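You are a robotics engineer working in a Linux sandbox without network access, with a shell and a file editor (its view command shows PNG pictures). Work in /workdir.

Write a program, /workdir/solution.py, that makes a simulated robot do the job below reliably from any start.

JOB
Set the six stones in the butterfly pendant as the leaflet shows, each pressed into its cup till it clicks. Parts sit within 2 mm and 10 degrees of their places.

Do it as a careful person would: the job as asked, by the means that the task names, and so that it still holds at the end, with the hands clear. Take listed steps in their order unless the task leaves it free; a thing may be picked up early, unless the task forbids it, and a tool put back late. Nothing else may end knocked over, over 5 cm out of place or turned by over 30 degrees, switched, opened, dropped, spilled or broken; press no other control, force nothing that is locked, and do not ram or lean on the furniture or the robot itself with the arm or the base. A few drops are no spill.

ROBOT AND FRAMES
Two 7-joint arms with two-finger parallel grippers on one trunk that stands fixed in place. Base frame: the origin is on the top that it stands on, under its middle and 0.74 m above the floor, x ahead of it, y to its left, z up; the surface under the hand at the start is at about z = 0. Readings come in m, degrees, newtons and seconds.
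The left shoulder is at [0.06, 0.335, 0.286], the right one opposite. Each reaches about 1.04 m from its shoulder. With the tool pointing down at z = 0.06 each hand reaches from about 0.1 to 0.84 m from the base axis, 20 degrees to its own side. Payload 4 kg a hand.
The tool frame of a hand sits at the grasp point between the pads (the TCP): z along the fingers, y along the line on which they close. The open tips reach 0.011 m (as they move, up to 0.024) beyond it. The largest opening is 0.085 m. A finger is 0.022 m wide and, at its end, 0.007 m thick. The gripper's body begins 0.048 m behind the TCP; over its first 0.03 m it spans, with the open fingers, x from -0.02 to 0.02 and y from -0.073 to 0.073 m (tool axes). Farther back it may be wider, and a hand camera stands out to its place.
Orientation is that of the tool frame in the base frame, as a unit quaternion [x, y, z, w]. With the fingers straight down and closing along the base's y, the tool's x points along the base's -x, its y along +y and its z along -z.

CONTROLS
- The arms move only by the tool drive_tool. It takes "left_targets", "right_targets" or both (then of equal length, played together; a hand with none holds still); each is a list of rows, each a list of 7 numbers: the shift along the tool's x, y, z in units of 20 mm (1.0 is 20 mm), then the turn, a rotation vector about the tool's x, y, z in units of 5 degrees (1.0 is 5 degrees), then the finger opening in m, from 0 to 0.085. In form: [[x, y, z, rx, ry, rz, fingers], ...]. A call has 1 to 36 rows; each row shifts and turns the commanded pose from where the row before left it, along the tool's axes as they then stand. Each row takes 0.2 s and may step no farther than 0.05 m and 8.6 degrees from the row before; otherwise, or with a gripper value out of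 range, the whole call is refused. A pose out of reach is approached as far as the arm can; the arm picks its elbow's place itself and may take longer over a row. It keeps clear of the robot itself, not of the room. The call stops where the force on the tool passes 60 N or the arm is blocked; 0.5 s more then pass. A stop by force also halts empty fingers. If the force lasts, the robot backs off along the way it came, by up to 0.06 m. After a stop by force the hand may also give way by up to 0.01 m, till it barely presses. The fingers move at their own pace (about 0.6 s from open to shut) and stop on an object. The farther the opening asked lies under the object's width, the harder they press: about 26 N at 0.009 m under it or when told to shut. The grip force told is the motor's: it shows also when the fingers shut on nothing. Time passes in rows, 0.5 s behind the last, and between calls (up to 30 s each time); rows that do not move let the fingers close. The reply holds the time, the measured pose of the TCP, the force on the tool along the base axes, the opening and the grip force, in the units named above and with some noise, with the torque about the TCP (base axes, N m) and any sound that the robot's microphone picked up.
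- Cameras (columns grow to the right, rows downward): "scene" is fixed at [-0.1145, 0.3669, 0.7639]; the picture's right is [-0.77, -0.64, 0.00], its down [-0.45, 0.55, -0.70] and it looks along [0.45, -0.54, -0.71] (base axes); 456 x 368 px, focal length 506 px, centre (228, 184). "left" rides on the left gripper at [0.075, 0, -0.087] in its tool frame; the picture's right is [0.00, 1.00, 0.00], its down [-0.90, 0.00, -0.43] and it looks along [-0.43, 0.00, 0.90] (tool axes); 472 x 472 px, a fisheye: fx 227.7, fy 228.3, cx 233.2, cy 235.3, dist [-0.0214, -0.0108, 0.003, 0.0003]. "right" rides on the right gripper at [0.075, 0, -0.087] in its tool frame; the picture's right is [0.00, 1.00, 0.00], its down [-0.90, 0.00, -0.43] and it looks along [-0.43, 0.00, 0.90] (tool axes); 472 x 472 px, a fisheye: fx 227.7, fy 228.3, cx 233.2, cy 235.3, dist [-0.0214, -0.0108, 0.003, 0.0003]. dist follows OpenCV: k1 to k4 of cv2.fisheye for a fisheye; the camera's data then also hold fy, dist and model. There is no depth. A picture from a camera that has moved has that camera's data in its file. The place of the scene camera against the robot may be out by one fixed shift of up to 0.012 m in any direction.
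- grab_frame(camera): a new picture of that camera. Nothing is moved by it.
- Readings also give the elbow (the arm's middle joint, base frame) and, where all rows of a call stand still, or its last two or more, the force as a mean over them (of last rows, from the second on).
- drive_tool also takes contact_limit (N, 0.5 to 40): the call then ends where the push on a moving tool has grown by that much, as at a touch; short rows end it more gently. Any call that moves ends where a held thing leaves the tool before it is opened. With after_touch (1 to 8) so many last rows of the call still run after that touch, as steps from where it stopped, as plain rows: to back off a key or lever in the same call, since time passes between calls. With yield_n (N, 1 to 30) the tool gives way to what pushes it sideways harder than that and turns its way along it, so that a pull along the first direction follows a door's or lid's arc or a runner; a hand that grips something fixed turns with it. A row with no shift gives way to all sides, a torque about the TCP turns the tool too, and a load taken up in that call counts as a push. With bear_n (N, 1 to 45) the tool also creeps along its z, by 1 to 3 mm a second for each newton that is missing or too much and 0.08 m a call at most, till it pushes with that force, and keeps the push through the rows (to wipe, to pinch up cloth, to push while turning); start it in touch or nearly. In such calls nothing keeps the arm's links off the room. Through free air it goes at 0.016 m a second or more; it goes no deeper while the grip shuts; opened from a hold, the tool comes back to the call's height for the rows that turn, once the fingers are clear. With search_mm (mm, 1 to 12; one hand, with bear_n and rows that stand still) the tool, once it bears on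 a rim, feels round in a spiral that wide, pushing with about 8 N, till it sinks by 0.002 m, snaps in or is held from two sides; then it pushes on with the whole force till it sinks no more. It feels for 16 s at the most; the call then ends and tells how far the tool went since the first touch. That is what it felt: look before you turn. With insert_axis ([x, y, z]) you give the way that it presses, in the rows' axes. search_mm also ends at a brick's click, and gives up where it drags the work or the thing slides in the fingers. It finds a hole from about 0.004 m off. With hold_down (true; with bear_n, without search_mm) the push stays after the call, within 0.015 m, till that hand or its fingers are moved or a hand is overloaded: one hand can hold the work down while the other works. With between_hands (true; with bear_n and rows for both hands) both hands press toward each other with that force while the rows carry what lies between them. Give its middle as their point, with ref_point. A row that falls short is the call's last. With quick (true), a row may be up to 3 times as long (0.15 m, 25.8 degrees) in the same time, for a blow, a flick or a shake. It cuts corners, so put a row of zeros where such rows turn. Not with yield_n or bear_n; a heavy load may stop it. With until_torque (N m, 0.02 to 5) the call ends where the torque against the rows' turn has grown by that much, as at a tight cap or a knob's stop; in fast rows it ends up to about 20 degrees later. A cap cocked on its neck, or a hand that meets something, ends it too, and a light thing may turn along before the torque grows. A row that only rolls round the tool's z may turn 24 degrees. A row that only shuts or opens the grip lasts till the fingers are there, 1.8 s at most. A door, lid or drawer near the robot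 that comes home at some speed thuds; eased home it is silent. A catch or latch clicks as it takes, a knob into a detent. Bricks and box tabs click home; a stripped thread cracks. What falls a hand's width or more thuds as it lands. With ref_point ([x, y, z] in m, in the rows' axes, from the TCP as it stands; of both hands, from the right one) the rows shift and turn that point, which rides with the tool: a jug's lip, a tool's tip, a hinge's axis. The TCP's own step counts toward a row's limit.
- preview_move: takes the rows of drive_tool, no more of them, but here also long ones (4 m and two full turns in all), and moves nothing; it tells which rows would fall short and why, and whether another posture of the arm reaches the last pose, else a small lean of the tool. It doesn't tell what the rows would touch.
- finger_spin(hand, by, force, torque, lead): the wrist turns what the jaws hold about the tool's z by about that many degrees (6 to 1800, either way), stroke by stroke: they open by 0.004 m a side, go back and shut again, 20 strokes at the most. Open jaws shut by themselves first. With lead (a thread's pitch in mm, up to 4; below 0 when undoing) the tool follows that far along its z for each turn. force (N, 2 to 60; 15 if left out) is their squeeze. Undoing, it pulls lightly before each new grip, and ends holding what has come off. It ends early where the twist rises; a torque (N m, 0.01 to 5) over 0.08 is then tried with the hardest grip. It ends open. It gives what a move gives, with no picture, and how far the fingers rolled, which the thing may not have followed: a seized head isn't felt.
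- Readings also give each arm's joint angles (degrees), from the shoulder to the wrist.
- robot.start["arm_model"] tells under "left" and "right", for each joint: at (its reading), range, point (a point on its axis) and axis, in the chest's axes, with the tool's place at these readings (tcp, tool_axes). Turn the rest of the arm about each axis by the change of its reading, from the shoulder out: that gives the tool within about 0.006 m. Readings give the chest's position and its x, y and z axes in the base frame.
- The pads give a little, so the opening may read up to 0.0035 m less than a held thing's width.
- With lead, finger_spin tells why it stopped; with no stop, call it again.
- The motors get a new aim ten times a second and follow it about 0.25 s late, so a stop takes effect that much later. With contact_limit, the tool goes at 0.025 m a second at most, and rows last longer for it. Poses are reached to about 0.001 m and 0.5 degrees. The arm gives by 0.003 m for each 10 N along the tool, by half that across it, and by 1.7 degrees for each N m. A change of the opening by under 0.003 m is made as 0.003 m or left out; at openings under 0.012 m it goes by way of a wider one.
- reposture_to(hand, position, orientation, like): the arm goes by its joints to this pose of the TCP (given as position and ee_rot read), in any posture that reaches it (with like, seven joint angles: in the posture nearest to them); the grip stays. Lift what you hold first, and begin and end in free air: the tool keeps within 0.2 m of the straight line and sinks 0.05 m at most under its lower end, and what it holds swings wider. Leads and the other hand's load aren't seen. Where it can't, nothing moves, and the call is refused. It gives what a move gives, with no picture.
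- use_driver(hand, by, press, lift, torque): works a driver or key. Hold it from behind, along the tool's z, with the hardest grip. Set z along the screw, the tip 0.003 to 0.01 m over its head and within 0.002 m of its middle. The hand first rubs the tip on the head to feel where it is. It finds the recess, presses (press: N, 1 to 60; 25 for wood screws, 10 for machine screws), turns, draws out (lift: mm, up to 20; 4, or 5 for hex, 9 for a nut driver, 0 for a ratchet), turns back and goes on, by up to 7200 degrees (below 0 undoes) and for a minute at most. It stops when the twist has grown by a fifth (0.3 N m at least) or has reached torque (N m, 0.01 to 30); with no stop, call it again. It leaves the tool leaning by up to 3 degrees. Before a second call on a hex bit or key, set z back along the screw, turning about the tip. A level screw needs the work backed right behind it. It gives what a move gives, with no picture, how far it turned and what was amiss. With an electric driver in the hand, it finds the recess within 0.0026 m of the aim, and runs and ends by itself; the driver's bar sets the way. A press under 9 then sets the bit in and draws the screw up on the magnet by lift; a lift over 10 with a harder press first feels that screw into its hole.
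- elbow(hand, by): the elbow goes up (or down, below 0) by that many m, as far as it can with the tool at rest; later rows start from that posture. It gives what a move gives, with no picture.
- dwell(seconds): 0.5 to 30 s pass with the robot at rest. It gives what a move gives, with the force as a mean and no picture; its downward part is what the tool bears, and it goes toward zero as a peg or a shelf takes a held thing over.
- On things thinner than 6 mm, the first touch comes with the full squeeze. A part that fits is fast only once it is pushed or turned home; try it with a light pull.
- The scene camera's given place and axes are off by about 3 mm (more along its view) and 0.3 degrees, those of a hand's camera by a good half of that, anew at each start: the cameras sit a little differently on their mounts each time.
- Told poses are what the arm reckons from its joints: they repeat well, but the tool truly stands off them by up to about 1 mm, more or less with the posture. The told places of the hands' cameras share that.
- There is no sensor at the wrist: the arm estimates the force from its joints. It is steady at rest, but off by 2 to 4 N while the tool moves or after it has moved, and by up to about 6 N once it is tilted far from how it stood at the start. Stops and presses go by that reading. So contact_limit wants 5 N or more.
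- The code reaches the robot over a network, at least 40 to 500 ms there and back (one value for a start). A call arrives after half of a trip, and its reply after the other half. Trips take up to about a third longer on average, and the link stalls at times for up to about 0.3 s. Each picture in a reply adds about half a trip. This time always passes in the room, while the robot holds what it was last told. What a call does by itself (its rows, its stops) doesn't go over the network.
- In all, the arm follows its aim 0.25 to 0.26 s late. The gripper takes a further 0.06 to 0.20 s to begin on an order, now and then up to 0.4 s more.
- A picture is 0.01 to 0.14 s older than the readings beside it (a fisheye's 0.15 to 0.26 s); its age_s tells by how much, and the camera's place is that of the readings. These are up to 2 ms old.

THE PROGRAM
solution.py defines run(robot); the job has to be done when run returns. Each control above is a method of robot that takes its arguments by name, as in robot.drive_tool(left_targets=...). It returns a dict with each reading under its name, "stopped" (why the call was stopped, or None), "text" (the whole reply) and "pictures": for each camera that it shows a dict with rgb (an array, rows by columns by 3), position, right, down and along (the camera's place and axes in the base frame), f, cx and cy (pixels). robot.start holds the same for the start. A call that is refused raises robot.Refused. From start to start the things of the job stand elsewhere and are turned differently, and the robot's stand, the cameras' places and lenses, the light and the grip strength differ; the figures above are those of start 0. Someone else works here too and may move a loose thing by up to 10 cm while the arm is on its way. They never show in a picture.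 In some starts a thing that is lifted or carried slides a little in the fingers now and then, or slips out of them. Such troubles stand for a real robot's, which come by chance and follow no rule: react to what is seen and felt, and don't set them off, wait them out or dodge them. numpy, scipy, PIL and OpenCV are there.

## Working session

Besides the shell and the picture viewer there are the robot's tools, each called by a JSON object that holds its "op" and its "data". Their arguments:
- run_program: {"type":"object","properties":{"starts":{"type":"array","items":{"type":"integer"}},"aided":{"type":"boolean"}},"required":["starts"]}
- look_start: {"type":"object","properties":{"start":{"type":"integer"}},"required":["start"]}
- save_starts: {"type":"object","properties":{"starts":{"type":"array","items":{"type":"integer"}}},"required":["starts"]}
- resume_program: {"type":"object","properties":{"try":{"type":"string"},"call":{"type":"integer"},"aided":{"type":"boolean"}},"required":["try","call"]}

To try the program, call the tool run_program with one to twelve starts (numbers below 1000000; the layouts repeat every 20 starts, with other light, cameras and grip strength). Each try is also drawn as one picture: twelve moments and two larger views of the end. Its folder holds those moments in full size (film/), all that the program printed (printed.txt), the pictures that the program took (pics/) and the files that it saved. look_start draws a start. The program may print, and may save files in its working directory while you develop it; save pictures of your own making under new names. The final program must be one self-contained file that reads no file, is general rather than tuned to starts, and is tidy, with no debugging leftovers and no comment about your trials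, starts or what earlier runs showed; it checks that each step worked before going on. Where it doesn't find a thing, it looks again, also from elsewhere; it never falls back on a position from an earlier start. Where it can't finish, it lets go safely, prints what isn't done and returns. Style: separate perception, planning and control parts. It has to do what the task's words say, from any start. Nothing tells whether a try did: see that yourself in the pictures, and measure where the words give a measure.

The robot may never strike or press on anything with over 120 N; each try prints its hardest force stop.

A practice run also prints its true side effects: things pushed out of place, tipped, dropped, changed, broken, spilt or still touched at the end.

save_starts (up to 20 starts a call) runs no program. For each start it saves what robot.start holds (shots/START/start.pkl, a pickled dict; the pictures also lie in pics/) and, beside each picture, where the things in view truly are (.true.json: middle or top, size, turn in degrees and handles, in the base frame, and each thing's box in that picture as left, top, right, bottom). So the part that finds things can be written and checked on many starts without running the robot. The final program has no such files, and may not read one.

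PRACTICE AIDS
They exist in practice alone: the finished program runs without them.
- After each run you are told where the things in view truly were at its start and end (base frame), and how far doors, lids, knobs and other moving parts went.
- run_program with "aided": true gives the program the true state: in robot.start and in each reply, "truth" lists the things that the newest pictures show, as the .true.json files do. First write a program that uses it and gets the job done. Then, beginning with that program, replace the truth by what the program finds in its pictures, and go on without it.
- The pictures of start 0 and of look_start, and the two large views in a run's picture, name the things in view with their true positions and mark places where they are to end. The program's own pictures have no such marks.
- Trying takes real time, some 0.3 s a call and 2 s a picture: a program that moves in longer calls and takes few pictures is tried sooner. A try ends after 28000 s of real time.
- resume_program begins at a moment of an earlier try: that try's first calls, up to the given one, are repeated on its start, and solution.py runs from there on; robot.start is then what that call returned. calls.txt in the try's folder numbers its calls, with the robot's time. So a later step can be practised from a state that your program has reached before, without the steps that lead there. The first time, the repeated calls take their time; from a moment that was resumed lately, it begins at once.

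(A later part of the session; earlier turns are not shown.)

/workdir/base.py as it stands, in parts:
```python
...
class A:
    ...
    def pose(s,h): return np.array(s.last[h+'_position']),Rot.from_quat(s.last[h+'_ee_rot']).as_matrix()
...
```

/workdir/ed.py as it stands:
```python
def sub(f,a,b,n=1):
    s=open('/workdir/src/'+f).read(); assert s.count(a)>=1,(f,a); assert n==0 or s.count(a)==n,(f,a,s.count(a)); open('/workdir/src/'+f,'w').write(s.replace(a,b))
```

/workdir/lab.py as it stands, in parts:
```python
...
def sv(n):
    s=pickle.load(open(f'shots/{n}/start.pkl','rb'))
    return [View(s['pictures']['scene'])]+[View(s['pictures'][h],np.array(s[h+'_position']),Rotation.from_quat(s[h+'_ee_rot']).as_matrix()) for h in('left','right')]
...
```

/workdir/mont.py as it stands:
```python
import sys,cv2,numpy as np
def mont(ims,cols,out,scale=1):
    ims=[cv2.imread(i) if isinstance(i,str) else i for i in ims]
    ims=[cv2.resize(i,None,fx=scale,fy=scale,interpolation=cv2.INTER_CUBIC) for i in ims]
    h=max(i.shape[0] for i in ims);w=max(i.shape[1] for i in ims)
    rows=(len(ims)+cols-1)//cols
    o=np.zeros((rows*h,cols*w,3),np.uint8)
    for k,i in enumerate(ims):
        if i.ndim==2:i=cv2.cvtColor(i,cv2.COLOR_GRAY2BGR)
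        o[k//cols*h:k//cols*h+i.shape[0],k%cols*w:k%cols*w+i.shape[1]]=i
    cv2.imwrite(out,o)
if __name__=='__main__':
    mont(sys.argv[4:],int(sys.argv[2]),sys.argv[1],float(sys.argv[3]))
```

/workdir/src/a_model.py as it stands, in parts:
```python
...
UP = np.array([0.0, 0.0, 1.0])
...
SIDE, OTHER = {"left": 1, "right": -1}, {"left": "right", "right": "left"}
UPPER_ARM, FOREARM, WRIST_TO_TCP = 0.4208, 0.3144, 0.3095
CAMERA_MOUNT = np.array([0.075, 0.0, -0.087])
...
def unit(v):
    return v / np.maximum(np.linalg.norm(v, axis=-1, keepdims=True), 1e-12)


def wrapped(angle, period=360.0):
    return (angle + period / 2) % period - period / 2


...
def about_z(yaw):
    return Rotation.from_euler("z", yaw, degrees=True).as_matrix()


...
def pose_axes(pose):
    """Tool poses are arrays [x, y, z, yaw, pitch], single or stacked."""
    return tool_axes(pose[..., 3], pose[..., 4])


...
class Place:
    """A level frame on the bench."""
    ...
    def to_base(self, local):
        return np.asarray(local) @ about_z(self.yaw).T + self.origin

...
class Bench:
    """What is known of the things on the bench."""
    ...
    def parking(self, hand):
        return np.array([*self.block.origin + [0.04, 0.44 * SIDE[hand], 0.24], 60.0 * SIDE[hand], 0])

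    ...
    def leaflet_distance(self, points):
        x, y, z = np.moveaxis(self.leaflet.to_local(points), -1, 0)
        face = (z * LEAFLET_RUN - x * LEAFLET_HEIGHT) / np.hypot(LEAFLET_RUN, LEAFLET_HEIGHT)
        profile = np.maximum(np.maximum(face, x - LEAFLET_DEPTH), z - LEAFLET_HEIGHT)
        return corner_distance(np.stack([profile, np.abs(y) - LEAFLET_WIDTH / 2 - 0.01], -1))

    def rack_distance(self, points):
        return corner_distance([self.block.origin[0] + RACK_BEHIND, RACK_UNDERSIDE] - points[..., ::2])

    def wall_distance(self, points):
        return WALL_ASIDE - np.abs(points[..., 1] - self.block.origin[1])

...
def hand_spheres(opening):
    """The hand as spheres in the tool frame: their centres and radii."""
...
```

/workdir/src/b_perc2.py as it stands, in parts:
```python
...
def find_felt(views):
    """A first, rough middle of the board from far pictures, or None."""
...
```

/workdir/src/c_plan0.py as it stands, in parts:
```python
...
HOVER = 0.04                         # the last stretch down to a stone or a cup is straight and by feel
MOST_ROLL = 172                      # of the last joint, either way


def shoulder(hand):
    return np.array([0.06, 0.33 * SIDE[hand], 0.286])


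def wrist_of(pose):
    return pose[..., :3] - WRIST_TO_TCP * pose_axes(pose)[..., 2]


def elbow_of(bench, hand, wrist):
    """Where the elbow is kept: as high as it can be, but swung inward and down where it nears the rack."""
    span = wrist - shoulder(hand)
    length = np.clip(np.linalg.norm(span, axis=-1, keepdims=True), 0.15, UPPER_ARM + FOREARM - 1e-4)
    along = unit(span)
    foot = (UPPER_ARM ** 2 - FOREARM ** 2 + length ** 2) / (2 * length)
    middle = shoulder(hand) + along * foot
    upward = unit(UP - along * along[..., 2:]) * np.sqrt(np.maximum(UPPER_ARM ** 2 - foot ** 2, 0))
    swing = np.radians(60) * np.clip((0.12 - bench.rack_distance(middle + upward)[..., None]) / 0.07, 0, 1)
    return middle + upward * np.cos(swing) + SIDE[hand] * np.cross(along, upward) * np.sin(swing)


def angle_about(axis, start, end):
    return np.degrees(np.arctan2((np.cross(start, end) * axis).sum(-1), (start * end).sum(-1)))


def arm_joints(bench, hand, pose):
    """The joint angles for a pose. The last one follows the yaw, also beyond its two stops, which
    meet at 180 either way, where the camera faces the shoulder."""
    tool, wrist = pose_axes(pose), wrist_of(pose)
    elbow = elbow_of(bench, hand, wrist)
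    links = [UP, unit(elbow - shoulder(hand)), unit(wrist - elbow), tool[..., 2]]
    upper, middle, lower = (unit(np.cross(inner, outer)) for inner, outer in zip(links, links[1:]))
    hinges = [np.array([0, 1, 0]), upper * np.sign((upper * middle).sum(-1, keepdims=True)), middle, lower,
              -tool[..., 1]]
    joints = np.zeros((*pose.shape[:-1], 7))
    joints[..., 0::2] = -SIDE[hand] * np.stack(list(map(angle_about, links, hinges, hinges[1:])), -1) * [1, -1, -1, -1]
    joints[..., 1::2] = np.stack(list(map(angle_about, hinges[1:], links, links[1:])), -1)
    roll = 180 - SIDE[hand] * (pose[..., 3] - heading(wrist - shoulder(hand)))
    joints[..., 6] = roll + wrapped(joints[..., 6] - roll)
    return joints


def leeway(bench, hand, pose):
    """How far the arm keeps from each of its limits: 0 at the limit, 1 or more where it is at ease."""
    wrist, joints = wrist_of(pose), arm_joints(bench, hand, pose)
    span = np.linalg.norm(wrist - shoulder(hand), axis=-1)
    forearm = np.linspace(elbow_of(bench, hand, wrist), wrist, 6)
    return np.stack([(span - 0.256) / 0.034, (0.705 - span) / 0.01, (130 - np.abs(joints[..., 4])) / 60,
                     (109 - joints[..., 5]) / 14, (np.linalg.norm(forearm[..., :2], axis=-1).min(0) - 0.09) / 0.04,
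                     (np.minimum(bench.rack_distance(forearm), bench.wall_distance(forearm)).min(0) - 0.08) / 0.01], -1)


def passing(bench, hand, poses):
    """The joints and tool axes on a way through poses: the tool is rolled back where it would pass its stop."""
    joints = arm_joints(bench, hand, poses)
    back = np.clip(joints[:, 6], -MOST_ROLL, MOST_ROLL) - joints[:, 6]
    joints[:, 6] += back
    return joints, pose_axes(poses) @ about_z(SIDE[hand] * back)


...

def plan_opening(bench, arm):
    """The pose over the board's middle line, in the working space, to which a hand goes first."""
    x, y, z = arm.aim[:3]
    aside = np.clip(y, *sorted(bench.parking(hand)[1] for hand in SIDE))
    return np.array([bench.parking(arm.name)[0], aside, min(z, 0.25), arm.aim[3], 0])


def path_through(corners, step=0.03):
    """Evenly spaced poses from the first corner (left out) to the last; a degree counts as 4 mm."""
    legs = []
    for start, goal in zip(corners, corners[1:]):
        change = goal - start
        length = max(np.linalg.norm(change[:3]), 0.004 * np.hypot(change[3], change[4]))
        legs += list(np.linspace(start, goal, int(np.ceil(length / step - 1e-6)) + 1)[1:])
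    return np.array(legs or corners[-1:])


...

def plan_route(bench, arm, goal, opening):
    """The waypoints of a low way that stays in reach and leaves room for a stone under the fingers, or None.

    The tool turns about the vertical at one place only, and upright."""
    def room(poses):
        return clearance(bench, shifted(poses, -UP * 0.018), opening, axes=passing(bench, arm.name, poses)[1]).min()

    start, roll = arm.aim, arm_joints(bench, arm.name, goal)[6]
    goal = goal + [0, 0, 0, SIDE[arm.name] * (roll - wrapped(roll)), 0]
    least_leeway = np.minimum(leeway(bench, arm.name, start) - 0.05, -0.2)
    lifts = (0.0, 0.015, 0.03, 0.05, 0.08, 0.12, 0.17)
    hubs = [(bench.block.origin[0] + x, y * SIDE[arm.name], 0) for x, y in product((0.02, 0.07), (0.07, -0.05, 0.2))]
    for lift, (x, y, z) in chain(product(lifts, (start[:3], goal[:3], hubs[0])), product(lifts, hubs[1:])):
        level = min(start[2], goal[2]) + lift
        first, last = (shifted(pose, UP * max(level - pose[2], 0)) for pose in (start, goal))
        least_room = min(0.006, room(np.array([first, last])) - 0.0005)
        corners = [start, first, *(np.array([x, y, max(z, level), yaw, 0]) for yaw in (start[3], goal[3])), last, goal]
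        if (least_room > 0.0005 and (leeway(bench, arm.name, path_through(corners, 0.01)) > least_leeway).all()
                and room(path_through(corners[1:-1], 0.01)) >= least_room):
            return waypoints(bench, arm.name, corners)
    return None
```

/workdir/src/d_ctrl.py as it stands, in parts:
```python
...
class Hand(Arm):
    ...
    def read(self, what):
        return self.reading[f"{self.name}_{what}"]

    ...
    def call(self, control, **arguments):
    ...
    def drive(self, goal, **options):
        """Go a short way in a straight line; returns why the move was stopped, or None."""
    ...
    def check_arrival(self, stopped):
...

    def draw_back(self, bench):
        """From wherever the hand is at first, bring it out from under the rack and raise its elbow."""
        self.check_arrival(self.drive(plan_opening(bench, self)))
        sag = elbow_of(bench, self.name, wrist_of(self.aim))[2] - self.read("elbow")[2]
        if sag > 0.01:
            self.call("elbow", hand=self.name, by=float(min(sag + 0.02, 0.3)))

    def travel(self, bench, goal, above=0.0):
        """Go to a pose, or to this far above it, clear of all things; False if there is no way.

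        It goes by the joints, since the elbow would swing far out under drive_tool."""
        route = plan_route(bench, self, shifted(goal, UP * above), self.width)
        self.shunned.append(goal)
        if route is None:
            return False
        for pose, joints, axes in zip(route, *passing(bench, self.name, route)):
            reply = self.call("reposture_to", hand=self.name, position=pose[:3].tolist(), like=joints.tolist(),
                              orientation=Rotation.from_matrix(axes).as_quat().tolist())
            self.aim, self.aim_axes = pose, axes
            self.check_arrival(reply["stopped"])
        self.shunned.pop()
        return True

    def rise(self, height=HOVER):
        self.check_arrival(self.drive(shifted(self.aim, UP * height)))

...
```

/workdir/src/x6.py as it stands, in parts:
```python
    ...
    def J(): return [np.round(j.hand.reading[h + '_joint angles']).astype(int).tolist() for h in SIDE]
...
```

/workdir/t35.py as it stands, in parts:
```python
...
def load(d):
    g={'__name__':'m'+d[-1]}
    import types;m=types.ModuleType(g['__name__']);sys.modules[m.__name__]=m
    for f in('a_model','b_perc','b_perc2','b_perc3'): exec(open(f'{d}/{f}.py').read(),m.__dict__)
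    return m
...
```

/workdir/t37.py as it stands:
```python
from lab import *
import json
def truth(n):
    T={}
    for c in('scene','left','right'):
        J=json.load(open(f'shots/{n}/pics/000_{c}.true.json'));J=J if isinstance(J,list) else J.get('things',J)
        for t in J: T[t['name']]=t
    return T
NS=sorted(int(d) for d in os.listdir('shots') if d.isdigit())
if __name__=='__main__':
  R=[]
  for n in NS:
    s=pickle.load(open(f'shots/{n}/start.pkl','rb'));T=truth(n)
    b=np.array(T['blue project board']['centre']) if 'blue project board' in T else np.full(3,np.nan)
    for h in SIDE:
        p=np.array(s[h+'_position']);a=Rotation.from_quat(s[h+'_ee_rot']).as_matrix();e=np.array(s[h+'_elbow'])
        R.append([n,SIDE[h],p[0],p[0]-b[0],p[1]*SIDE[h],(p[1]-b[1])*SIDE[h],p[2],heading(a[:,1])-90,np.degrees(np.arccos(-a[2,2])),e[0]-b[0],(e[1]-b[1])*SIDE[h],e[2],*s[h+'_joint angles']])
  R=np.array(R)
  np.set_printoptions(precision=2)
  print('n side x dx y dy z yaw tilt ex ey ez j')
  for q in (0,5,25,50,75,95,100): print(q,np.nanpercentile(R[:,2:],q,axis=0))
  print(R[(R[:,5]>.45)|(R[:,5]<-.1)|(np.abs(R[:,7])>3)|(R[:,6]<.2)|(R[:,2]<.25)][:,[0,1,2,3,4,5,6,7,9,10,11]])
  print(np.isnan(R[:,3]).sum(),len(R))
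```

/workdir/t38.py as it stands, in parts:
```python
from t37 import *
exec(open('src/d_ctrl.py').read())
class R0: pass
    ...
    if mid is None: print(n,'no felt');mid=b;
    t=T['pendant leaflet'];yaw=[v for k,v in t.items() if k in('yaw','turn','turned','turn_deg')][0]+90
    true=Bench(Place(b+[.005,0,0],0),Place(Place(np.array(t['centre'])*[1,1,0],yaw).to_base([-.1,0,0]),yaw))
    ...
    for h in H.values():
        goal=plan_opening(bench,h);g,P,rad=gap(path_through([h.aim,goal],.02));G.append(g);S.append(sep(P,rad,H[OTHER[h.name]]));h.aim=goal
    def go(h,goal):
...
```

```bash
cd /workdir; cat > /tmp/e.py <<'E'
from ed import sub
f='c_plan0.py'
s=open('src/'+f).read()
i=s.index('def elbow_of');j=s.index('def angle_about')
s=s[:i]+'''def elbow_circle(hand, wrist):
    """The circle on which the elbow can lie: its middle, and its radii upward and inward."""
    span = wrist - shoulder(hand)
    length = np.clip(np.linalg.norm(span, axis=-1, keepdims=True), 0.15, UPPER_ARM + FOREARM - 1e-4)
    along = unit(span)
    foot = (UPPER_ARM ** 2 - FOREARM ** 2 + length ** 2) / (2 * length)
    upward = unit(UP - along * along[..., 2:]) * np.sqrt(np.maximum(UPPER_ARM ** 2 - foot ** 2, 0))
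    return shoulder(hand) + along * foot, upward, SIDE[hand] * np.cross(along, upward)


def elbow_of(bench, hand, wrist):
    """Where the elbow is kept: as high as it can be, but swung inward and down where it nears the rack."""
    middle, upward, inward = elbow_circle(hand, wrist)
    swing = np.radians(60) * np.clip((0.12 - bench.rack_distance(middle + upward)[..., None]) / 0.07, 0, 1)
    return middle + upward * np.cos(swing) + inward * np.sin(swing)


'''+s[j:]
i=s.index('def plan_opening');j=s.index('def path_through')
s=s[:i]+s[j:]
s=s.replace('def plan_route(','''def plan_opening(bench, arm, elbow):
    """An arm may begin with its elbow swung low under the rack. Plan poses, and the elbow's places for
    them, that bring the hand over the board's middle line to where the elbow is free to rise."""
    middle, upward, inward = elbow_circle(arm.name, wrist_of(arm.aim))
    swing = np.arctan2((elbow - middle) @ inward, (elbow - middle) @ upward)
    sides = sorted(bench.parking(hand)[1] for hand in SIDE)
    options = []
    for outward, height, lowering in product((0, 0.08, 0.16, 0.24), (0.25, 0.2), (0, 0.15, 0.3)):
        aside = np.clip(arm.aim[1] + outward * SIDE[arm.name], *sides)
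        goal = np.array([bench.parking(arm.name)[0], aside, min(arm.aim[2], height), arm.aim[3], 0])
        poses = path_through([arm.aim, goal], 0.04)
        lowest = swing + lowering * np.sign(swing)
        swings = np.append(np.linspace(swing, lowest, len(poses) + 1)[1:], np.linspace(lowest, 0, 8))[:, None]
        wrists = wrist_of(np.array([*poses, *[goal] * 8]))
        middle, upward, inward = elbow_circle(arm.name, wrists)
        elbows = middle + upward * np.cos(swings) + inward * np.sin(swings)
        room = np.array([bench.rack_distance(elbows), bench.wall_distance(elbows),
                         np.linalg.norm(elbows[:, :2], axis=1) - 0.03])
        cost = (np.clip(0.13 - room, 0, None).max(1) ** 2).sum() / 0.03 ** 2 + outward + lowering - height
        options.append((cost, poses, elbows[:len(poses)]))
    return min(options, key=itemgetter(0))[1:]


def plan_route(''')
open('src/'+f,'w').write(s)
sub(f,'''def arm_joints(bench, hand, pose):
''','''def arm_joints(bench, hand, pose, elbow=None):
''')
sub(f,'''    elbow = elbow_of(bench, hand, wrist)
    links''','''    elbow = elbow_of(bench, hand, wrist) if elbow is None else elbow
    links''')
sub(f,'def leeway(','''def nearest_twin(joints, present):
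    """Of the joint angles that give one shape of the arm, those nearest to the present ones."""
    twins = [joints]
    for hinge in (1, 5):
        away = np.abs(np.arange(7) - hinge)
        twins += [np.where(away == 0, -twin, twin + 180 * (away == 1)) for twin in twins]
    return np.clip(min((present + wrapped(twin - present) for twin in twins),
                       key=lambda twin: np.abs(twin - present).sum()), -MOST_ROLL, MOST_ROLL)


def leeway(''')
f='d_ctrl.py'
sub(f,'''        self.check_arrival(self.drive(plan_opening(bench, self)))
''','''        for pose, elbow in zip(*plan_opening(bench, self, np.array(self.read("elbow")))):
            joints = nearest_twin(arm_joints(bench, self.name, pose, elbow), np.array(self.read("joint angles")))
            self.reposture(pose, joints, pose_axes(pose))
''')
sub(f,'''        for pose, joints, axes in zip(route, *passing(bench, self.name, route)):
            reply = self.call("reposture_to", hand=self.name, position=pose[:3].tolist(), like=joints.tolist(),
                              orientation=Rotation.from_matrix(axes).as_quat().tolist())
            self.aim, self.aim_axes = pose, axes
            self.check_arrival(reply["stopped"])
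''','''        for pose, joints, axes in zip(route, *passing(bench, self.name, route)):
            self.reposture(pose, joints, axes)
''')
sub(f,'''    def draw_back(self, bench):''','''    def reposture(self, pose, joints, axes):
        reply = self.call("reposture_to", hand=self.name, position=pose[:3].tolist(), like=joints.tolist(),
                          orientation=Rotation.from_matrix(axes).as_quat().tolist())
        self.aim, self.aim_axes = pose, axes
        self.check_arrival(reply["stopped"])

    def draw_back(self, bench):''')
s=open('t38.py').read()
s=s.replace("goal=plan_opening(bench,h);g,P","e0=np.array(s[h.name+'_elbow']);ps,es=plan_opening(bench,h,e0);goal=ps[-1];chk(n,bench,true,h,e0,ps,es,np.array(s[h.name+'_joint angles']));g,P")
s=s.replace("out=[]\n","""out=[]
def chk(n,bench,true,h,e0,ps,es,j):
    j0=j;step=0
    for p,e in zip(ps,es):
        k=nearest_twin(arm_joints(bench,h.name,p,e),j);step=max(step,np.abs(k-j).max());j=k
    m,u,i=elbow_circle(h.name,wrist_of(ps[-1]));sw=np.arctan2((es[-1]-m)@i,(es[-1]-m)@u);a=np.linspace(sw,0,20)[:,None];arc=m+u*np.cos(a)+i*np.sin(a)
    r=[true.rack_distance(x).min() for x in(e0,es,arc)];w=[true.wall_distance(x).min() for x in(e0,es,arc)];t=min(np.linalg.norm(x[:,:2],axis=1).min() for x in(es,arc))
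    if min(r)<.1 or min(w)<.11 or t<.13 or step>25 or np.abs(j).max()>171: print(n,h.name,'rack',np.round(r,3),'wall',np.round(w,3),'trunk %.2f step %.0f'%(t,step),np.round(ps[-1,1:3]-h.aim[1:3],2),j0.round().astype(int).tolist(),j.round().astype(int).tolist())
""",1)
open('t38.py','w').write(s)
E
python3 - </tmp/e.py; time python3 t38.py
```

```text
2 left rack [0.363 0.303 0.303] wall [0.328 0.334 0.357] trunk 0.32 step 31 [ 0.   -0.12] [23, -1, -5, 96, 0, 85, 151] [21, 8, -5, 109, 1, 63, 153]
3 right rack [0.307 0.288 0.288] wall [0.31  0.314 0.32 ] trunk 0.33 step 35 [ 0.   -0.07] [28, 0, 0, 104, 0, 76, 152] [13, 3, -16, 115, 1, 62, 150]
10 left rack [0.216 0.244 0.27 ] wall [0.073 0.069 0.077] trunk 0.33 step 8 [ 0.   -0.04] [-77, 50, -105, 98, 48, 96, 152] [-102, 49, -119, 120, 41, 89, 152]
12 right rack [0.067 0.091 0.208] wall [0.421 0.433 0.359] trunk 0.27 step 11 [0. 0.] [15, 36, 51, 80, -28, 77, -143] [49, 22, 95, 118, -24, 66, -123]
15 left rack [0.09  0.105 0.133] wall [0.332 0.315 0.315] trunk 0.25 step 5 [0. 0.] [32, 28, -26, 85, 13, 70, 121] [32, 21, -37, 98, 14, 66, 107]
16 right rack [0.105 0.123 0.184] wall [0.145 0.109 0.109] trunk 0.33 step 8 [ 0.   -0.04] [-28, 35, -65, 92, 33, 74, 138] [-51, 28, -95, 125, 32, 62, 119]
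18 left rack [0.127 0.155 0.276] wall [0.136 0.106 0.106] trunk 0.33 step 11 [0. 0.] [-37, 35, -62, 91, 32, 74, 150] [-79, 26, -106, 122, 27, 68, 141]
19 left rack [0.335 0.299 0.299] wall [0.308 0.312 0.324] trunk 0.33 step 59 [ 0.  -0.1] [38, -5, 12, 104, 1, 81, 154] [135, -2, 109, 117, 2, 62, 152]
301 left rack [0.24  0.255 0.269] wall [0.33  0.311 0.311] trunk 0.34 step 78 [ 0.   -0.02] [3, 3, -26, 111, 2, 67, 150] [-111, 3, -147, 121, 2, 62, 143]
305 left rack [0.082 0.094 0.198] wall [0.115 0.046 0.046] trunk 0.33 step 10 [ 0.   -0.02] [-32, 47, -77, 76, 46, 90, 140] [-65, 39, -114, 120, 36, 80, 118]
315 left rack [0.094 0.078 0.033] wall [0.276 0.121 0.112] trunk 0.33 step 10 [ 0.16 -0.02] [9, 54, -81, 69, 53, 95, 104] [-21, 50, -117, 118, 43, 91, 73]
315 right rack [0.123 0.144 0.288] wall [0.094 0.063 0.066] trunk 0.31 step 7 [ 0.   -0.05] [118, -49, 80, 91, 49, 96, 144] [86, -45, 56, 125, 36, 86, 137]
316 right rack [0.327 0.294 0.294] wall [0.245 0.249 0.26 ] trunk 0.33 step 60 [ 0.   -0.08] [38, -4, 11, 106, 1, 78, 153] [163, -2, 136, 116, 2, 62, 153]
320 right rack [0.327 0.293 0.293] wall [0.298 0.302 0.314] trunk 0.33 step 63 [ 0.   -0.08] [31, -3, 5, 105, 0, 78, 154] [172, -2, 151, 116, 1, 62, 153]
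321 left rack [0.075 0.084 0.108] wall [0.545 0.564 0.342] trunk 0.19 step 9 [ 0.08 -0.1 ] [44, 48, 90, 75, -49, 100, -145] [50, 56, 124, 133, -43, 88, -87]
323 right rack [0.124 0.135 0.168] wall [0.071 0.034 0.034] trunk 0.33 step 8 [ 0.   -0.05] [-46, 52, -105, 94, 50, 99, 123] [-60, 51, -121, 120, 42, 91, 108]
327 right rack [0.322 0.297 0.297] wall [0.403 0.409 0.415] trunk 0.33 step 83 [ 0.   -0.06] [26, -2, 0, 108, 0, 74, 154] [0, 2, -27, 116, 1, 62, 153]
329 right rack [0.105 0.112 0.126] wall [0.122 0.08  0.08 ] trunk 0.33 step 9 [ 0.   -0.05] [-24, 50, -92, 80, 51, 98, 121] [-36, 49, -107, 109, 46, 89, 100]
331 left rack [0.362 0.298 0.298] wall [0.328 0.334 0.358] trunk 0.32 step 26 [ 0.   -0.12] [21, 0, -8, 95, 0, 85, 151] [21, 9, -6, 108, 1, 63, 153]
333 left rack [0.109 0.13  0.206] wall [0.129 0.099 0.099] trunk 0.33 step 7 [ 0.   -0.02] [121, -48, 76, 103, 46, 91, 129] [102, -44, 53, 127, 34, 85, 118]
337 left rack [0.241 0.268 0.323] wall [0.382 0.385 0.336] trunk 0.28 step 29 [ 0.   -0.03] [39, 11, 50, 103, -9, 70, -166] [103, 8, 114, 121, -8, 63, -165]
339 left rack [0.163 0.187 0.292] wall [0.085 0.054 0.054] trunk 0.33 step 6 [ 0.   -0.04] [119, -45, 86, 90, 45, 92, 147] [94, -42, 66, 119, 38, 83, 139]
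340 right rack [0.105 0.114 0.142] wall [0.099 0.06  0.06 ] trunk 0.34 step 9 [ 0.   -0.04] [-39, 52, -100, 91, 51, 97, 122] [-54, 49, -118, 119, 41, 89, 104]
345 left rack [0.085 0.109 0.237] wall [0.396 0.406 0.286] trunk 0.21 step 10 [0. 0.] [28, 36, 61, 86, -32, 77, -145] [66, 25, 104, 121, -26, 68, -130]
353 left rack [0.126 0.148 0.225] wall [0.123 0.096 0.096] trunk 0.32 step 6 [ 0.   -0.04] [117, -46, 73, 103, 44, 92, 132] [98, -44, 53, 127, 34, 85, 122]
354 right rack [0.373 0.312 0.312] wall [0.353 0.362 0.38 ] trunk 0.33 step 53 [ 0.   -0.08] [26, -2, -1, 105, 0, 77, 154] [18, 7, -6, 110, 1, 63, 156]
355 right rack [0.078 0.087 0.068] wall [0.546 0.556 0.385] trunk 0.22 step 9 [ 0.   -0.03] [36, 49, 104, 96, -47, 96, -112] [33, 57, 129, 123, -41, 98, -74]
366 right rack [0.362 0.3   0.3  ] wall [0.358 0.364 0.388] trunk 0.32 step 34 [ 0.   -0.12] [28, -1, 0, 96, 0, 85, 151] [21, 9, -6, 108, 1, 63, 153]
367 right rack [0.319 0.284 0.284] wall [0.363 0.37  0.377] trunk 0.33 step 27 [ 0.   -0.06] [72, -8, 43, 112, 6, 74, 149] [125, -6, 96, 117, 7, 63, 148]
369 right rack [0.373 0.308 0.308] wall [0.252 0.261 0.281] trunk 0.33 step 56 [ 0.   -0.08] [26, -2, -1, 105, 0, 78, 154] [17, 7, -7, 110, 1, 63, 156]
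373 left rack [0.092 0.102 0.177] wall [0.142 0.11  0.11 ] trunk 0.33 step 7 [0. 0.] [128, -50, 82, 105, 49, 86, 126] [108, -43, 54, 128, 34, 82, 112]
375 right rack [0.09  0.093 0.058] wall [0.539 0.541 0.382] trunk 0.24 step 7 [ 0.   -0.02] [34, 51, 107, 100, -49, 97, -105] [31, 54, 125, 122, -41, 95, -75]
376 right rack [0.17  0.174 0.174] wall [0.12  0.105 0.105] trunk 0.33 step 9 [ 0.   -0.08] [-43, 29, -86, 102, 30, 78, 130] [-50, 30, -97, 125, 34, 63, 115]
377 left rack [0.087 0.108 0.191] wall [0.382 0.395 0.323] trunk 0.29 step 10 [-0.02  0.  ] [14, 32, 57, 89, -28, 74, -133] [42, 22, 92, 116, -24, 66, -119]
378 left rack [0.307 0.315 0.315] wall [0.243 0.253 0.26 ] trunk 0.33 step 28 [-0.16 -0.08] [-78, 6, -31, 96, 3, 79, -134] [-120, 4, -103, 119, 4, 62, -165]
1020 right rack [0.08  0.081 0.082] wall [0.157 0.145 0.145] trunk 0.33 step 8 [ 0.   -0.04] [-28, 50, -101, 95, 48, 95, 107] [-33, 48, -113, 116, 43, 89, 89]
4087 left rack [0.074 0.059 0.053] wall [0.151 0.109 0.11 ] trunk 0.30 step 9 [0. 0.] [-4, 50, -70, 72, 46, 87, 121] [-14, 46, -100, 108, 45, 85, 85]
60015 right rack [0.094 0.108 0.153] wall [0.6   0.609 0.376] trunk 0.15 step 8 [ 0.   -0.03] [-129, -44, -74, 102, -42, 92, -120] [-113, -43, -54, 126, -34, 84, -108]
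106 [ 0.      0.     -0.0012  0.016   0.1157  0.0796  0.07  ] [60015.         0.0079     0.262      0.1996     0.1882     0.4024     0.1521]
real	0m15.273s
user	0m13.539s
sys	0m1.718s
```

```bash
cd /workdir; cat > /tmp/e.py <<'E'
from ed import sub
f='c_plan0.py'
sub(f,'''    for outward, height, lowering in product((0, 0.08, 0.16, 0.24), (0.25, 0.2), (0, 0.15, 0.3)):
        aside = np.clip(arm.aim[1] + outward * SIDE[arm.name], *sides)
        goal = np.array([bench.parking(arm.name)[0], aside, min(arm.aim[2], height), arm.aim[3], 0])
        poses = path_through([arm.aim, goal], 0.04)
        lowest = swing + lowering * np.sign(swing)
        swings = np.append(np.linspace(swing, lowest, len(poses) + 1)[1:], np.linspace(lowest, 0, 8))[:, None]
''','''    for back, outward, height, kept in product((0, 0.05), np.linspace(0, 0.3, 6), (0.25, 0.2), np.linspace(0, 1.2, 7)):
        aside = np.clip(arm.aim[1] + outward * SIDE[arm.name], *sides)
        goal = np.array([bench.parking(arm.name)[0] - back, aside, min(arm.aim[2], height), arm.aim[3], 0])
        poses = path_through([arm.aim, goal])
        swings = swing * np.append(np.linspace(1, kept, len(poses) + 1)[1:], np.linspace(kept, 0, 8))[:, None]
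''')
sub(f,'''/ 0.03 ** 2 + outward + lowering - height''','''/ 0.03 ** 2
        cost += outward + 10 * back - height + abs(1 - kept) / 10''')
s=open('t38.py').read()
s=s.replace("or step>25 or np.abs(j).max()>171","or np.abs(j).max()>171").replace("np.round(ps[-1,1:3]-h.aim[1:3],2)","np.round([ps[-1,0]-bench.block.origin[0],*(ps[-1,1:3]-h.aim[1:3])],2)")
open('t38.py','w').write(s)
E
python3 - </tmp/e.py; time python3 t38.py
```

```text
7 right rack [0.106 0.127 0.328] wall [0.198 0.202 0.416] trunk 0.33 step 92 [ 0.04 -0.06 -0.04] [-40, 51, -101, 90, 51, 98, 122] [-3, -2, 0, 120, 0, 62, 172]
10 left rack [0.216 0.251 0.27 ] wall [0.073 0.116 0.393] trunk 0.33 step 94 [ 0.04  0.   -0.04] [-77, 50, -105, 98, 48, 96, 152] [-38, -2, 0, 120, 0, 62, 172]
12 right rack [0.067 0.092 0.297] wall [0.421 0.359 0.359] trunk 0.34 step 28 [0.04 0.   0.  ] [15, 36, 51, 80, -28, 77, -143] [-25, 2, 0, 118, 0, 60, -155]
15 left rack [0.09  0.115 0.194] wall [0.332 0.336 0.346] trunk 0.25 step 10 [0.04 0.   0.  ] [32, 28, -26, 85, 13, 70, 121] [59, 18, 0, 98, 0, 64, 121]
305 left rack [0.082 0.094 0.326] wall [0.115 0.119 0.283] trunk 0.33 step 75 [ 0.04  0.   -0.02] [-32, 47, -77, 76, 46, 90, 140] [7, -2, 0, 120, 0, 62, 172]
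315 left rack [0.094 0.088 0.04 ] wall [0.276 0.103 0.091] trunk 0.34 step 9 [ 0.04  0.18 -0.02] [9, 54, -81, 69, 53, 95, 104] [-23, 52, -121, 120, 43, 93, 72]
315 right rack [0.123 0.149 0.311] wall [0.094 0.109 0.386] trunk 0.31 step 65 [ 0.04  0.   -0.05] [118, -49, 80, 91, 49, 96, 144] [-22, -8, 0, 125, 0, 63, 172]
320 right rack [0.327 0.293 0.293] wall [0.298 0.302 0.314] trunk 0.33 step 63 [ 0.04  0.   -0.08] [31, -3, 5, 105, 0, 78, 154] [172, -2, 151, 116, 1, 62, 153]
321 left rack [0.075 0.081 0.126] wall [0.545 0.559 0.339] trunk 0.17 step 6 [ 0.04  0.06 -0.1 ] [44, 48, 90, 75, -49, 100, -145] [58, 53, 123, 133, -42, 85, -96]
323 right rack [0.124 0.151 0.327] wall [0.071 0.087 0.314] trunk 0.33 step 93 [ 0.04  0.   -0.05] [-46, 52, -105, 94, 50, 99, 123] [4, -2, 0, 120, 0, 62, 172]
339 left rack [0.163 0.195 0.318] wall [0.085 0.106 0.338] trunk 0.33 step 72 [ 0.04  0.   -0.04] [119, -45, 86, 90, 45, 92, 147] [163, 1, 172, 119, 0, 62, 172]
340 right rack [0.105 0.124 0.32 ] wall [0.099 0.112 0.313] trunk 0.34 step 85 [ 0.04  0.   -0.04] [-39, 52, -100, 91, 51, 97, 122] [11, -1, 0, 119, 0, 62, 169]
345 left rack [0.085 0.11  0.315] wall [0.396 0.286 0.286] trunk 0.32 step 49 [0.04 0.   0.  ] [28, 36, 61, 86, -32, 77, -145] [-13, -1, 0, 121, 0, 60, -167]
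355 right rack [0.078 0.082 0.069] wall [0.546 0.554 0.385] trunk 0.22 step 6 [ 0.04  0.   -0.03] [36, 49, 104, 96, -47, 96, -112] [35, 55, 128, 123, -41, 96, -77]
361 left rack [0.104 0.122 0.331] wall [0.593 0.335 0.335] trunk 0.19 step 58 [ 0.04  0.   -0.02] [-128, -49, -74, 99, -47, 96, -124] [0, -10, 0, 126, 0, 63, -172]
369 right rack [0.373 0.308 0.308] wall [0.252 0.259 0.281] trunk 0.33 step 86 [ 0.04  0.   -0.08] [26, -2, -1, 105, 0, 78, 154] [172, -7, 172, 110, 1, 63, 156]
373 left rack [0.092 0.109 0.33 ] wall [0.142 0.161 0.38 ] trunk 0.33 step 59 [0.04 0.   0.  ] [128, -50, 82, 105, 49, 86, 126] [4, -10, 0, 128, 0, 61, 172]
375 right rack [0.09  0.072 0.058] wall [0.539 0.544 0.382] trunk 0.24 step 5 [ 0.04  0.   -0.02] [34, 51, 107, 100, -49, 97, -105] [35, 49, 122, 122, -40, 89, -81]
377 left rack [0.087 0.118 0.288] wall [0.382 0.323 0.323] trunk 0.35 step 30 [ 0.04 -0.02  0.  ] [14, 32, 57, 89, -28, 74, -133] [-29, 3, 0, 116, 0, 60, -151]
1020 right rack [0.08  0.099 0.295] wall [0.157 0.172 0.323] trunk 0.33 step 75 [ 0.04  0.   -0.04] [-28, 50, -101, 95, 48, 95, 107] [29, 2, 0, 116, 0, 62, 150]
4087 left rack [0.074 0.052 0.294] wall [0.151 0.134 0.192] trunk 0.33 step 39 [0.04 0.12 0.  ] [-4, 50, -70, 72, 46, 87, 121] [24, 2, 0, 118, 0, 60, 156]
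60015 right rack [0.094 0.135 0.33 ] wall [0.6   0.376 0.376] trunk 0.20 step 59 [ 0.04  0.   -0.03] [-129, -44, -74, 102, -42, 92, -120] [-9, -10, 0, 126, 0, 63, -171]
106 [ 0.      0.     -0.0012  0.0128  0.1157  0.0796  0.07  ] [60015.         0.0079     0.262      0.1996     0.1882     0.4024     0.1521]
real	0m18.639s
user	0m17.171s
sys	0m1.655s
```

```bash
cd /workdir; for f in $(grep -l "leant" runs/*/log.txt runs/*/printed.txt 2>/dev/null); do echo $f $(grep -m1 "^pendant" $f | sed 's/.*block//'); grep "leant" $f | grep -v TOUCHED | head -2 | sed 's/ w[0-9.]* g[0-9]* F\[[^]]*\]//' | cut -c1-170; done | head -40; python3 - <<'E'
import sys;sys.argv=['']
from t37 import *
ims=[]
for n in (315,323,305,4087,375,365):
    s=pickle.load(open(f'shots/{n}/start.pkl','rb'));ims.append(s['pictures']['scene']['rgb'][...,::-1])
mont([cv2.resize(i,(400,320)) for i in ims],3,'v/a.png')
E
```

```text
runs/009_start3/log.txt [284.6, -15.1, 0.0] -0.02
  t190 drive r p[297.0, -368.0, 223.8] j[80, -34, 64, 130, 31, 64, 19] ez0.64 the right upper arm leant on something, up to 20 N stops so far: 1 stopped in row 24 (right 
runs/012_start13/log.txt [234.5, 85.6, 0.0] 0.02
  t234 drive r p[297.4, 88.8, 87.5] j[35, 36, -21, 111, -12, 24, 68] ez0.63 the right upper arm leant on something, up to 208 N hardest press of base, trunk or arm so far
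  t236 drive r p[302.1, -72.0, 69.2] j[44, 29, -4, 122, 3, 29, 58] ez0.65 the right upper arm leant on something, up to 71 N hardest press of base, trunk or arm so far: 1
runs/012_start18/log.txt [284.6, -14.7, 0.0] 0.12
  t254 drive r p[279.4, -202.5, 151.7] j[-52, 47, -23, 139, -49, 51, 172] ez0.58 the right upper arm leant on something, up to 90 N hardest press of base, trunk or arm so
  t264 drive r p[280.0, -202.3, 150.9] j[-50, 46, -19, 140, -51, 53, 175] ez0.58 the right upper arm leant on something, up to 86 N hardest press of base, trunk or arm so
runs/013_start13/log.txt
  t36 repos r p[275.0, -445.8, 235.2] j[20, 11, 59, 116, -9, 74, 136] ez0.70 the right forearm leant on something, up to 20 N stops so far: 1 stopped (right hand): the ar
  t37 dwell r p[275.1, -445.9, 235.3] j[20, 11, 59, 116, -9, 74, 136] ez0.70 the right forearm leant on something, up to 5 N stops so far: 1
runs/029_start315/log.txt
  t6 drive l p[313.2, -14.1, 249.2] j[8, 49, -88, 92, 48, 87, 81] e[0.37, 0.3, 0.57] the left forearm leant on something, up to 80 N hardest press of base, trunk or arm s
runs/029_start315/printed.txt
```

View /workdir/v/a.png

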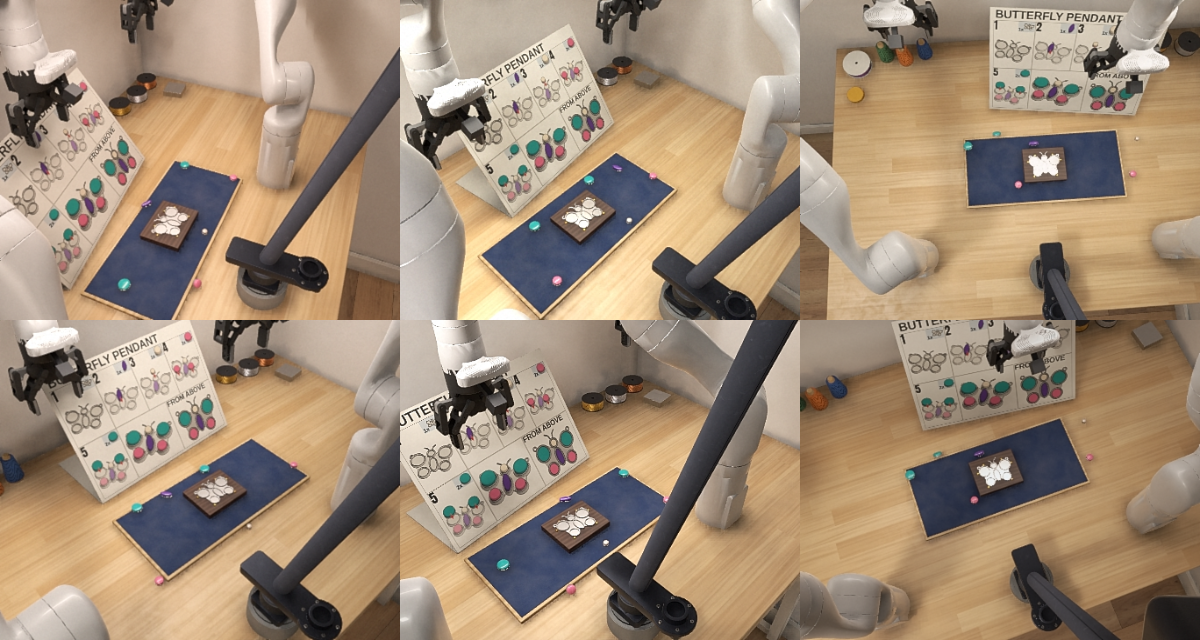

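```bash
cd /workdir; cp old/src6/c_plan0.py src/; cat > /tmp/e.py <<'E'
from ed import sub
f='c_plan0.py'
s=open('src/'+f).read()
s+='''

def arm_shape(hand, joints):
    """For stacked joint angles: points along the arm from its shoulder to the TCP, and the tool's axes."""
    angles = np.column_stack([joints * ([-SIDE[hand], 1] + [SIDE[hand], 1] * 2 + [SIDE[hand]]), 0 * joints[:, 0]])
    turn, points = Rotation.identity(), [np.tile(shoulder(hand), (len(joints), 1))]
    for link, length in enumerate((UPPER_ARM, FOREARM, WRIST_TO_TCP, 0)):
        turn = turn * Rotation.from_euler("ZY", angles[:, 2 * link:2 * link + 2], degrees=True)
        points += [points[-1] + turn.apply(UP * length * share) for share in np.arange(1, 5) / 4 if length]
    return np.stack(points, 1), turn.as_matrix() @ about_z(180)


def arm_room(bench, hand, joints, other_arm):
    """For stacked joint angles: the gaps between the arm and the things around it, and points along the arm.

    The leaflet isn't measured yet, so it counts as being as wide as the bench."""
    points, axes = arm_shape(hand, joints)
    links, camera = points[:, 2:-1], points[:, -1:] + (axes @ CAMERA_MOUNT)[:, None]
    gripper = np.concatenate([points[:, -2:], camera], 1)
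    apart = np.linalg.norm(points[:, 2::2, None] - other_arm[2::2], axis=-1).min(-1)
    gaps = [bench.rack_distance(links), bench.wall_distance(links), np.linalg.norm(points[:, 2:, :2], axis=-1) - 0.03,
            bench.leaflet_distance(gripper * [1, 0, 1] + bench.leaflet.origin * [0, 1, 0]) + 0.02,
            gripper[..., 2] - 0.08, np.linalg.norm(gripper[..., :2] - shoulder(hand)[:2], axis=-1) - 0.04, apart - 0.08]
    return np.column_stack([gap.min(1) for gap in gaps]) - LINK_RADIUS, points


def plan_opening(bench, hand, joints, other_joints):
    """An arm may begin in any posture, also with its elbow under the rack. Plan joint angles, in short
    steps, that bring it to its parking place: three corners are drawn at random, ever nearer the best."""
    goal, other_arm = arm_joints(bench, hand, bench.parking(hand)), arm_shape(OTHER[hand], other_joints[None])[0][0]
    blend = np.clip(1 - np.abs(np.linspace(0, 4, 33)[:, None] - np.arange(5)), 0, None)
    dice, options = np.random.default_rng(0), []

    def cost(ways):
        gaps, points = arm_room(bench, hand, (blend @ ways).reshape(-1, 7), other_arm)
        steps = np.linalg.norm(np.diff(points.reshape(len(ways), len(blend), -1, 3)[:, :, 4::4], axis=1), axis=-1)
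        risk = (np.clip(1 - gaps / 0.06, 0, None) ** 2).sum(1).reshape(len(ways), -1)
        return ((0.1 + risk[:, 1:] + risk[:, :-1]) * steps.sum(-1) + 3 * (steps ** 2).sum(-1)).sum(1)

    for scatter in (10, 30, 50, 50):
        best = np.linspace(joints, goal, 5)[None]
        noise = dice.normal(0, scatter, (150, 5, 7)) * np.array([0, 1, 1, 1, 0])[:, None]
        for _ in range(30):
            ways = np.concatenate([best, np.clip(best.mean(0) + noise, *JOINT_RANGES)])
            costs = cost(ways)
            best = ways[costs.argsort()[:30]]
            noise = np.tensordot(dice.normal(0, 1.1 / np.sqrt(30), (150, 30)), best - best.mean(0), 1)
        options.append((costs.min(), best[0]))
    corners = min(options, key=itemgetter(0))[1]
    return np.concatenate([np.linspace(start, end, 2 + int(np.abs(end - start).max() // 12))[1:]
                           for start, end in zip(corners, corners[1:])])
'''
open('src/'+f,'w').write(s)
sub(f,'''MOST_ROLL = 172                      # of the last joint, either way
''','''MOST_ROLL = 172                      # of the last joint, either way
JOINT_RANGES = ([-172, -120, -172, 10, -172, -110, -172], [172, 120, 172, 138, 172, 110, 172])
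LINK_RADIUS = 0.055
''')
E
python3 - </tmp/e.py; cat > t40.py <<'E'
from t37 import *
from multiprocessing import Pool
def one(n):
    s=pickle.load(open(f'shots/{n}/start.pkl','rb'));T=truth(n)
    mid=find_felt(sv(n));b=np.array(T['blue project board']['centre'])*[1,1,0]
    t=T['pendant leaflet'];yaw=[v for k,v in t.items() if k in('yaw','turn','turned','turn_deg')][0]+90
    true=Bench(Place(b+[.005,0,0],0),Place(Place(np.array(t['centre'])*[1,1,0],yaw).to_base([-.1,0,0]),yaw))
    bench=Bench(Place(mid,0.0),Place(mid+[.13,0,0],0.0));J={h:np.array(s[h+'_joint angles']) for h in SIDE};out=[]
    for h in SIDE:
        P,A=arm_shape(h,J[h][None]);fk=np.linalg.norm(P[0,-1]-s[h+'_position']),np.abs(A[0]-Rotation.from_quat(s[h+'_ee_rot']).as_matrix()).max(),np.linalg.norm(P[0,4]-s[h+'_elbow'])
        t0=time.process_time();W=plan_opening(bench,h,J[h],J[OTHER[h]]);t0=time.process_time()-t0
        W0=np.vstack([J[h],W]);D=np.concatenate([np.linspace(a,c,4) for a,c in zip(W0,W0[1:])])
        g,P=arm_room(true,h,D,arm_shape(OTHER[h],J[OTHER[h]][None])[0][0]);A=arm_shape(h,D)[1]
        c,rad=hand_spheres(.085);Q=P[:,-1:]+c@np.swapaxes(A,-1,-2);g[:,3]=(true.leaflet_distance(Q)-rad).min(1)
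        out.append((n,SIDE[h],*fk,t0,len(W),np.degrees(np.arccos(np.clip(-A[:,2,2],-1,1))).max(),np.linalg.norm(np.diff(P[:,-1],axis=0),axis=1).sum(),*g[0],*g.min(0)));J[h]=W[-1]
    return out
if __name__=='__main__':
    ns=[int(a) for a in sys.argv[1:]] or NS
    with Pool(2) as p: R=np.array([x for o in p.map(one,ns) for x in o])
    np.set_printoptions(precision=3)
    print('fk',R[:,2:5].max(0),'cpu/steps/tilt/len',np.median(R[:,5:9],0),R[:,5:9].max(0))
    print('rack wall trunk leaflet ground post other',R[:,16:].min(0))
    for r in R:
        if (r[16:]<np.minimum(.03,r[9:16]-.003)).any(): print(r[:2].astype(int),r[6:9].round(1),(r[9:16]*1e3).astype(int),(r[16:]*1e3).astype(int))
E
time OMP_NUM_THREADS=1 python3 t40.py 315 355 375 4087 352 323 305 330 0 1
```

```text
fk [0.02  0.003 0.015] cpu/steps/tilt/len [ 6.41  15.    21.857  0.426] [ 6.653 31.    67.413  0.801]
rack wall trunk leaflet ground post other [-0.021 -0.001  0.095 -0.012  0.049  0.059  0.029]
[315   1] [19.  53.2  0.8] [ 14 206 294   6 121 391 266] [  0 132  94   6  60  75 189]
[4087    1] [13.  48.3  0.5] [ 23 105 322 -12  96 381 253] [ -3  86 177 -12  48  85 112]
real	1m17.954s
user	2m9.774s
sys	0m0.181s
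```

```bash
cd /workdir; grep -il "rack" *.py src/x*.py old/*/x*.py 2>/dev/null | tr '\n' ' '; cat src/x2.py | cut -c1-220; cat > t41.py <<'E'
from t37 import *
R=[]
for n in NS:
    s=pickle.load(open(f'shots/{n}/start.pkl','rb'));T=truth(n);b=np.array(T['blue project board']['centre'])*[1,1,0]+[.005,0,0]
    B=Bench(Place(b,0),Place(b,0))
    for h in SIDE:
        P=np.array(s['arm_model'][h]['point'])+s['chest position'];L=np.concatenate([np.linspace(P[i],P[i+1],5)[:-1] for i in (2,3,4,5)])
        d=B.rack_distance(L);i=d.argmin();R.append((d[i],n,SIDE[h],i,*(L[i]-b)))
R=np.array(sorted(R));np.set_printoptions(precision=3);print(R[:22])
E
python3 t41.py
```

```text
solution.py t16.py t20.py t38.py t40.py src/x2.py old/src3/x2.py old/src4/x2.py old/src5/x2.py old/src6/x2.py 
def run(robot):
    j = Job(robot); JOB.append(j); j.find_board(); j.park(j.hands['left']); j.bench.idle=None; j.park(j.hands['right'])
    for name, s in (('right', 1), ('left', -1)):
        h = j.hands[name]
        for p, z in (((0.14, -0.25*s, 0.62), (0.707, 0.707*s, 0)), ((0.14, -0.25*s, 0.75), (0.707, 0.707*s, 0)), ((0.14, -0.25*s, 0.55), (1, 0, 0))):
            z = unit(np.array(z, float)); x = -UP; y = np.cross(z, x)
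            if p[2] > 0.7: x, y = -x, -y
            try:
                r = h.call('reposture_to', hand=name, position=list(p), orientation=Rotation.from_matrix(np.column_stack([x, y, z])).as_quat().tolist())
                print(h.read('joint angles'), h.read('elbow'), r['stopped']); N[1]='rack'; h.look()
            except Setback as e: print(e)
[[  0.022 321.      1.     12.      0.318   0.261   0.613]
 [  0.025 337.      1.     10.      0.085   0.3     0.61 ]
 [  0.026 357.      1.      9.      0.067   0.391   0.616]
 [  0.027 307.     -1.     12.      0.172  -0.179   0.608]
 [  0.027 329.     -1.     12.      0.169  -0.241   0.608]
 [  0.028 345.     -1.      9.      0.08   -0.183   0.608]
 [  0.028 333.     -1.      9.      0.074  -0.187   0.609]
 [  0.028  18.     -1.      9.      0.082  -0.134   0.607]
 [  0.029 315.     -1.     12.      0.234  -0.351   0.606]
 [  0.029 323.     -1.     12.      0.16   -0.298   0.606]
 [  0.029 300.     -1.      8.      0.077  -0.27    0.607]
 [  0.03  361.     -1.      9.      0.08   -0.163   0.606]
 [  0.031 377.      1.      6.      0.068   0.318   0.609]
 [  0.031 339.      1.     12.      0.191   0.373   0.604]
 [  0.031 364.      1.     10.      0.072   0.454   0.607]
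 [  0.031 305.     -1.      8.      0.07   -0.201   0.608]
 [  0.031 310.     -1.      9.      0.071  -0.101   0.607]
 [  0.031   7.     -1.     12.      0.179  -0.168   0.604]
 [  0.031 376.     -1.     10.      0.077  -0.31    0.605]
 [  0.032 317.      1.      9.      0.08    0.384   0.603]
 [  0.032 371.      1.     12.      0.057   0.205   0.618]
 [  0.033 363.     -1.      9.      0.081  -0.278   0.602]]
```

```bash
cd /workdir; ls runs/*/snap*rack* | head -8; cat t20.py | head -30 | cut -c1-200; python3 - <<'E'
from lab import *
fs=sorted(glob.glob('runs/*/snap*rack*'))[:6]
ims=[]
for f in fs:
    d=pickle.load(open(f,'rb'));p=list(d['pictures'].values())[0];ims.append(cv2.resize(p['rgb'][...,::-1],(400,400)));print(np.round(p['position'],2),np.round(p['along'],2),np.round(p['down'],2))
mont(ims,3,'v/a.png')
E
```

```text
runs/013_start13/snap_004_rack_right.pkl
runs/013_start13/snap_005_rack_right.pkl
runs/013_start13/snap_006_rack_left.pkl
runs/013_start13/snap_007_rack_left.pkl
runs/013_start13/snap_008_rack_left.pkl
from lab import *
Bx,By=.23,-.065
b=Bench(Place(np.array([Bx+.005,By,0]),0),Place(np.array([Bx+.165,By,0]),0));b.filled=[0,1]
A=stone_axes(40,90,90);s=Stone('pink',np.array([Bx-.015,By+.101,.02]),A)
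names='short long j5 j6 j7 trunk rack'.split()
for h in SIDE:
    b.idle=OTHER[h];b.loose=[s];arm=Arm(h,np.array([*s.centre+UP*.06,0,0]));g=plan_pick(b,arm,s);b.loose=[];arm.aim=shifted(g.pose,UP*.04)
    r=arm_joints(b,h,arm.aim)[6];arm.aim[3]+=SIDE[h]*(r-wrapped(r))
    for i in range(8):
        p=plan_staging(b,arm,g,g.put_pitch);goal=shifted(p,UP*.04);start=arm.aim
        gr=arm_joints(b,h,goal)[6];goal[3]+=SIDE[h]*(gr-wrapped(gr));o=[]
        for lift,(x,y,z) in product((0,.05,.17),(start[:3],goal[:3],[Bx+.02,.07*SIDE[h],0])):
            level=min(start[2],goal[2])+lift
            first,last=(shifted(q,UP*max(level-q[2],0)) for q in(start,goal))
            way=path_through([start,first,*(np.array([x,y,max(z,level),yaw,0]) for yaw in(start[3],goal[3])),last,goal],.01)
            L=leeway(b,h,way).min(0);J=np.abs(arm_joints(b,h,way)[:,6]).max()
            o.append('+'.join([n for n,l in zip(names,L) if l<-.2]+['roll']*int(J>174)+['room']*int(clearance(b,shifted(way,-UP*.018),g.width).min()<.006)) or 'OK')
        print(h,goal.round(2),arm_joints(b,h,goal).round(),effort(b,arm,p[None]).round(1),*o)
        arm.shunned.append(p)
[ 0.29 -0.39  0.33] [-0.18 -0.29 -0.94] [ 0.12 -0.96  0.27]
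[ 0.11 -0.25  0.44] [ 0.96 -0.27 -0.06] [0.1  0.15 0.98]
[0.2  0.48 0.32] [-0.53  0.6  -0.6 ] [ 0.75  0.66 -0.01]
[0.27 0.32 0.68] [ 0.7   0.19 -0.68] [-0.62  0.63 -0.46]
[0.05 0.25 0.47] [ 0.9  -0.    0.43] [-0.43  0.    0.9 ]
```

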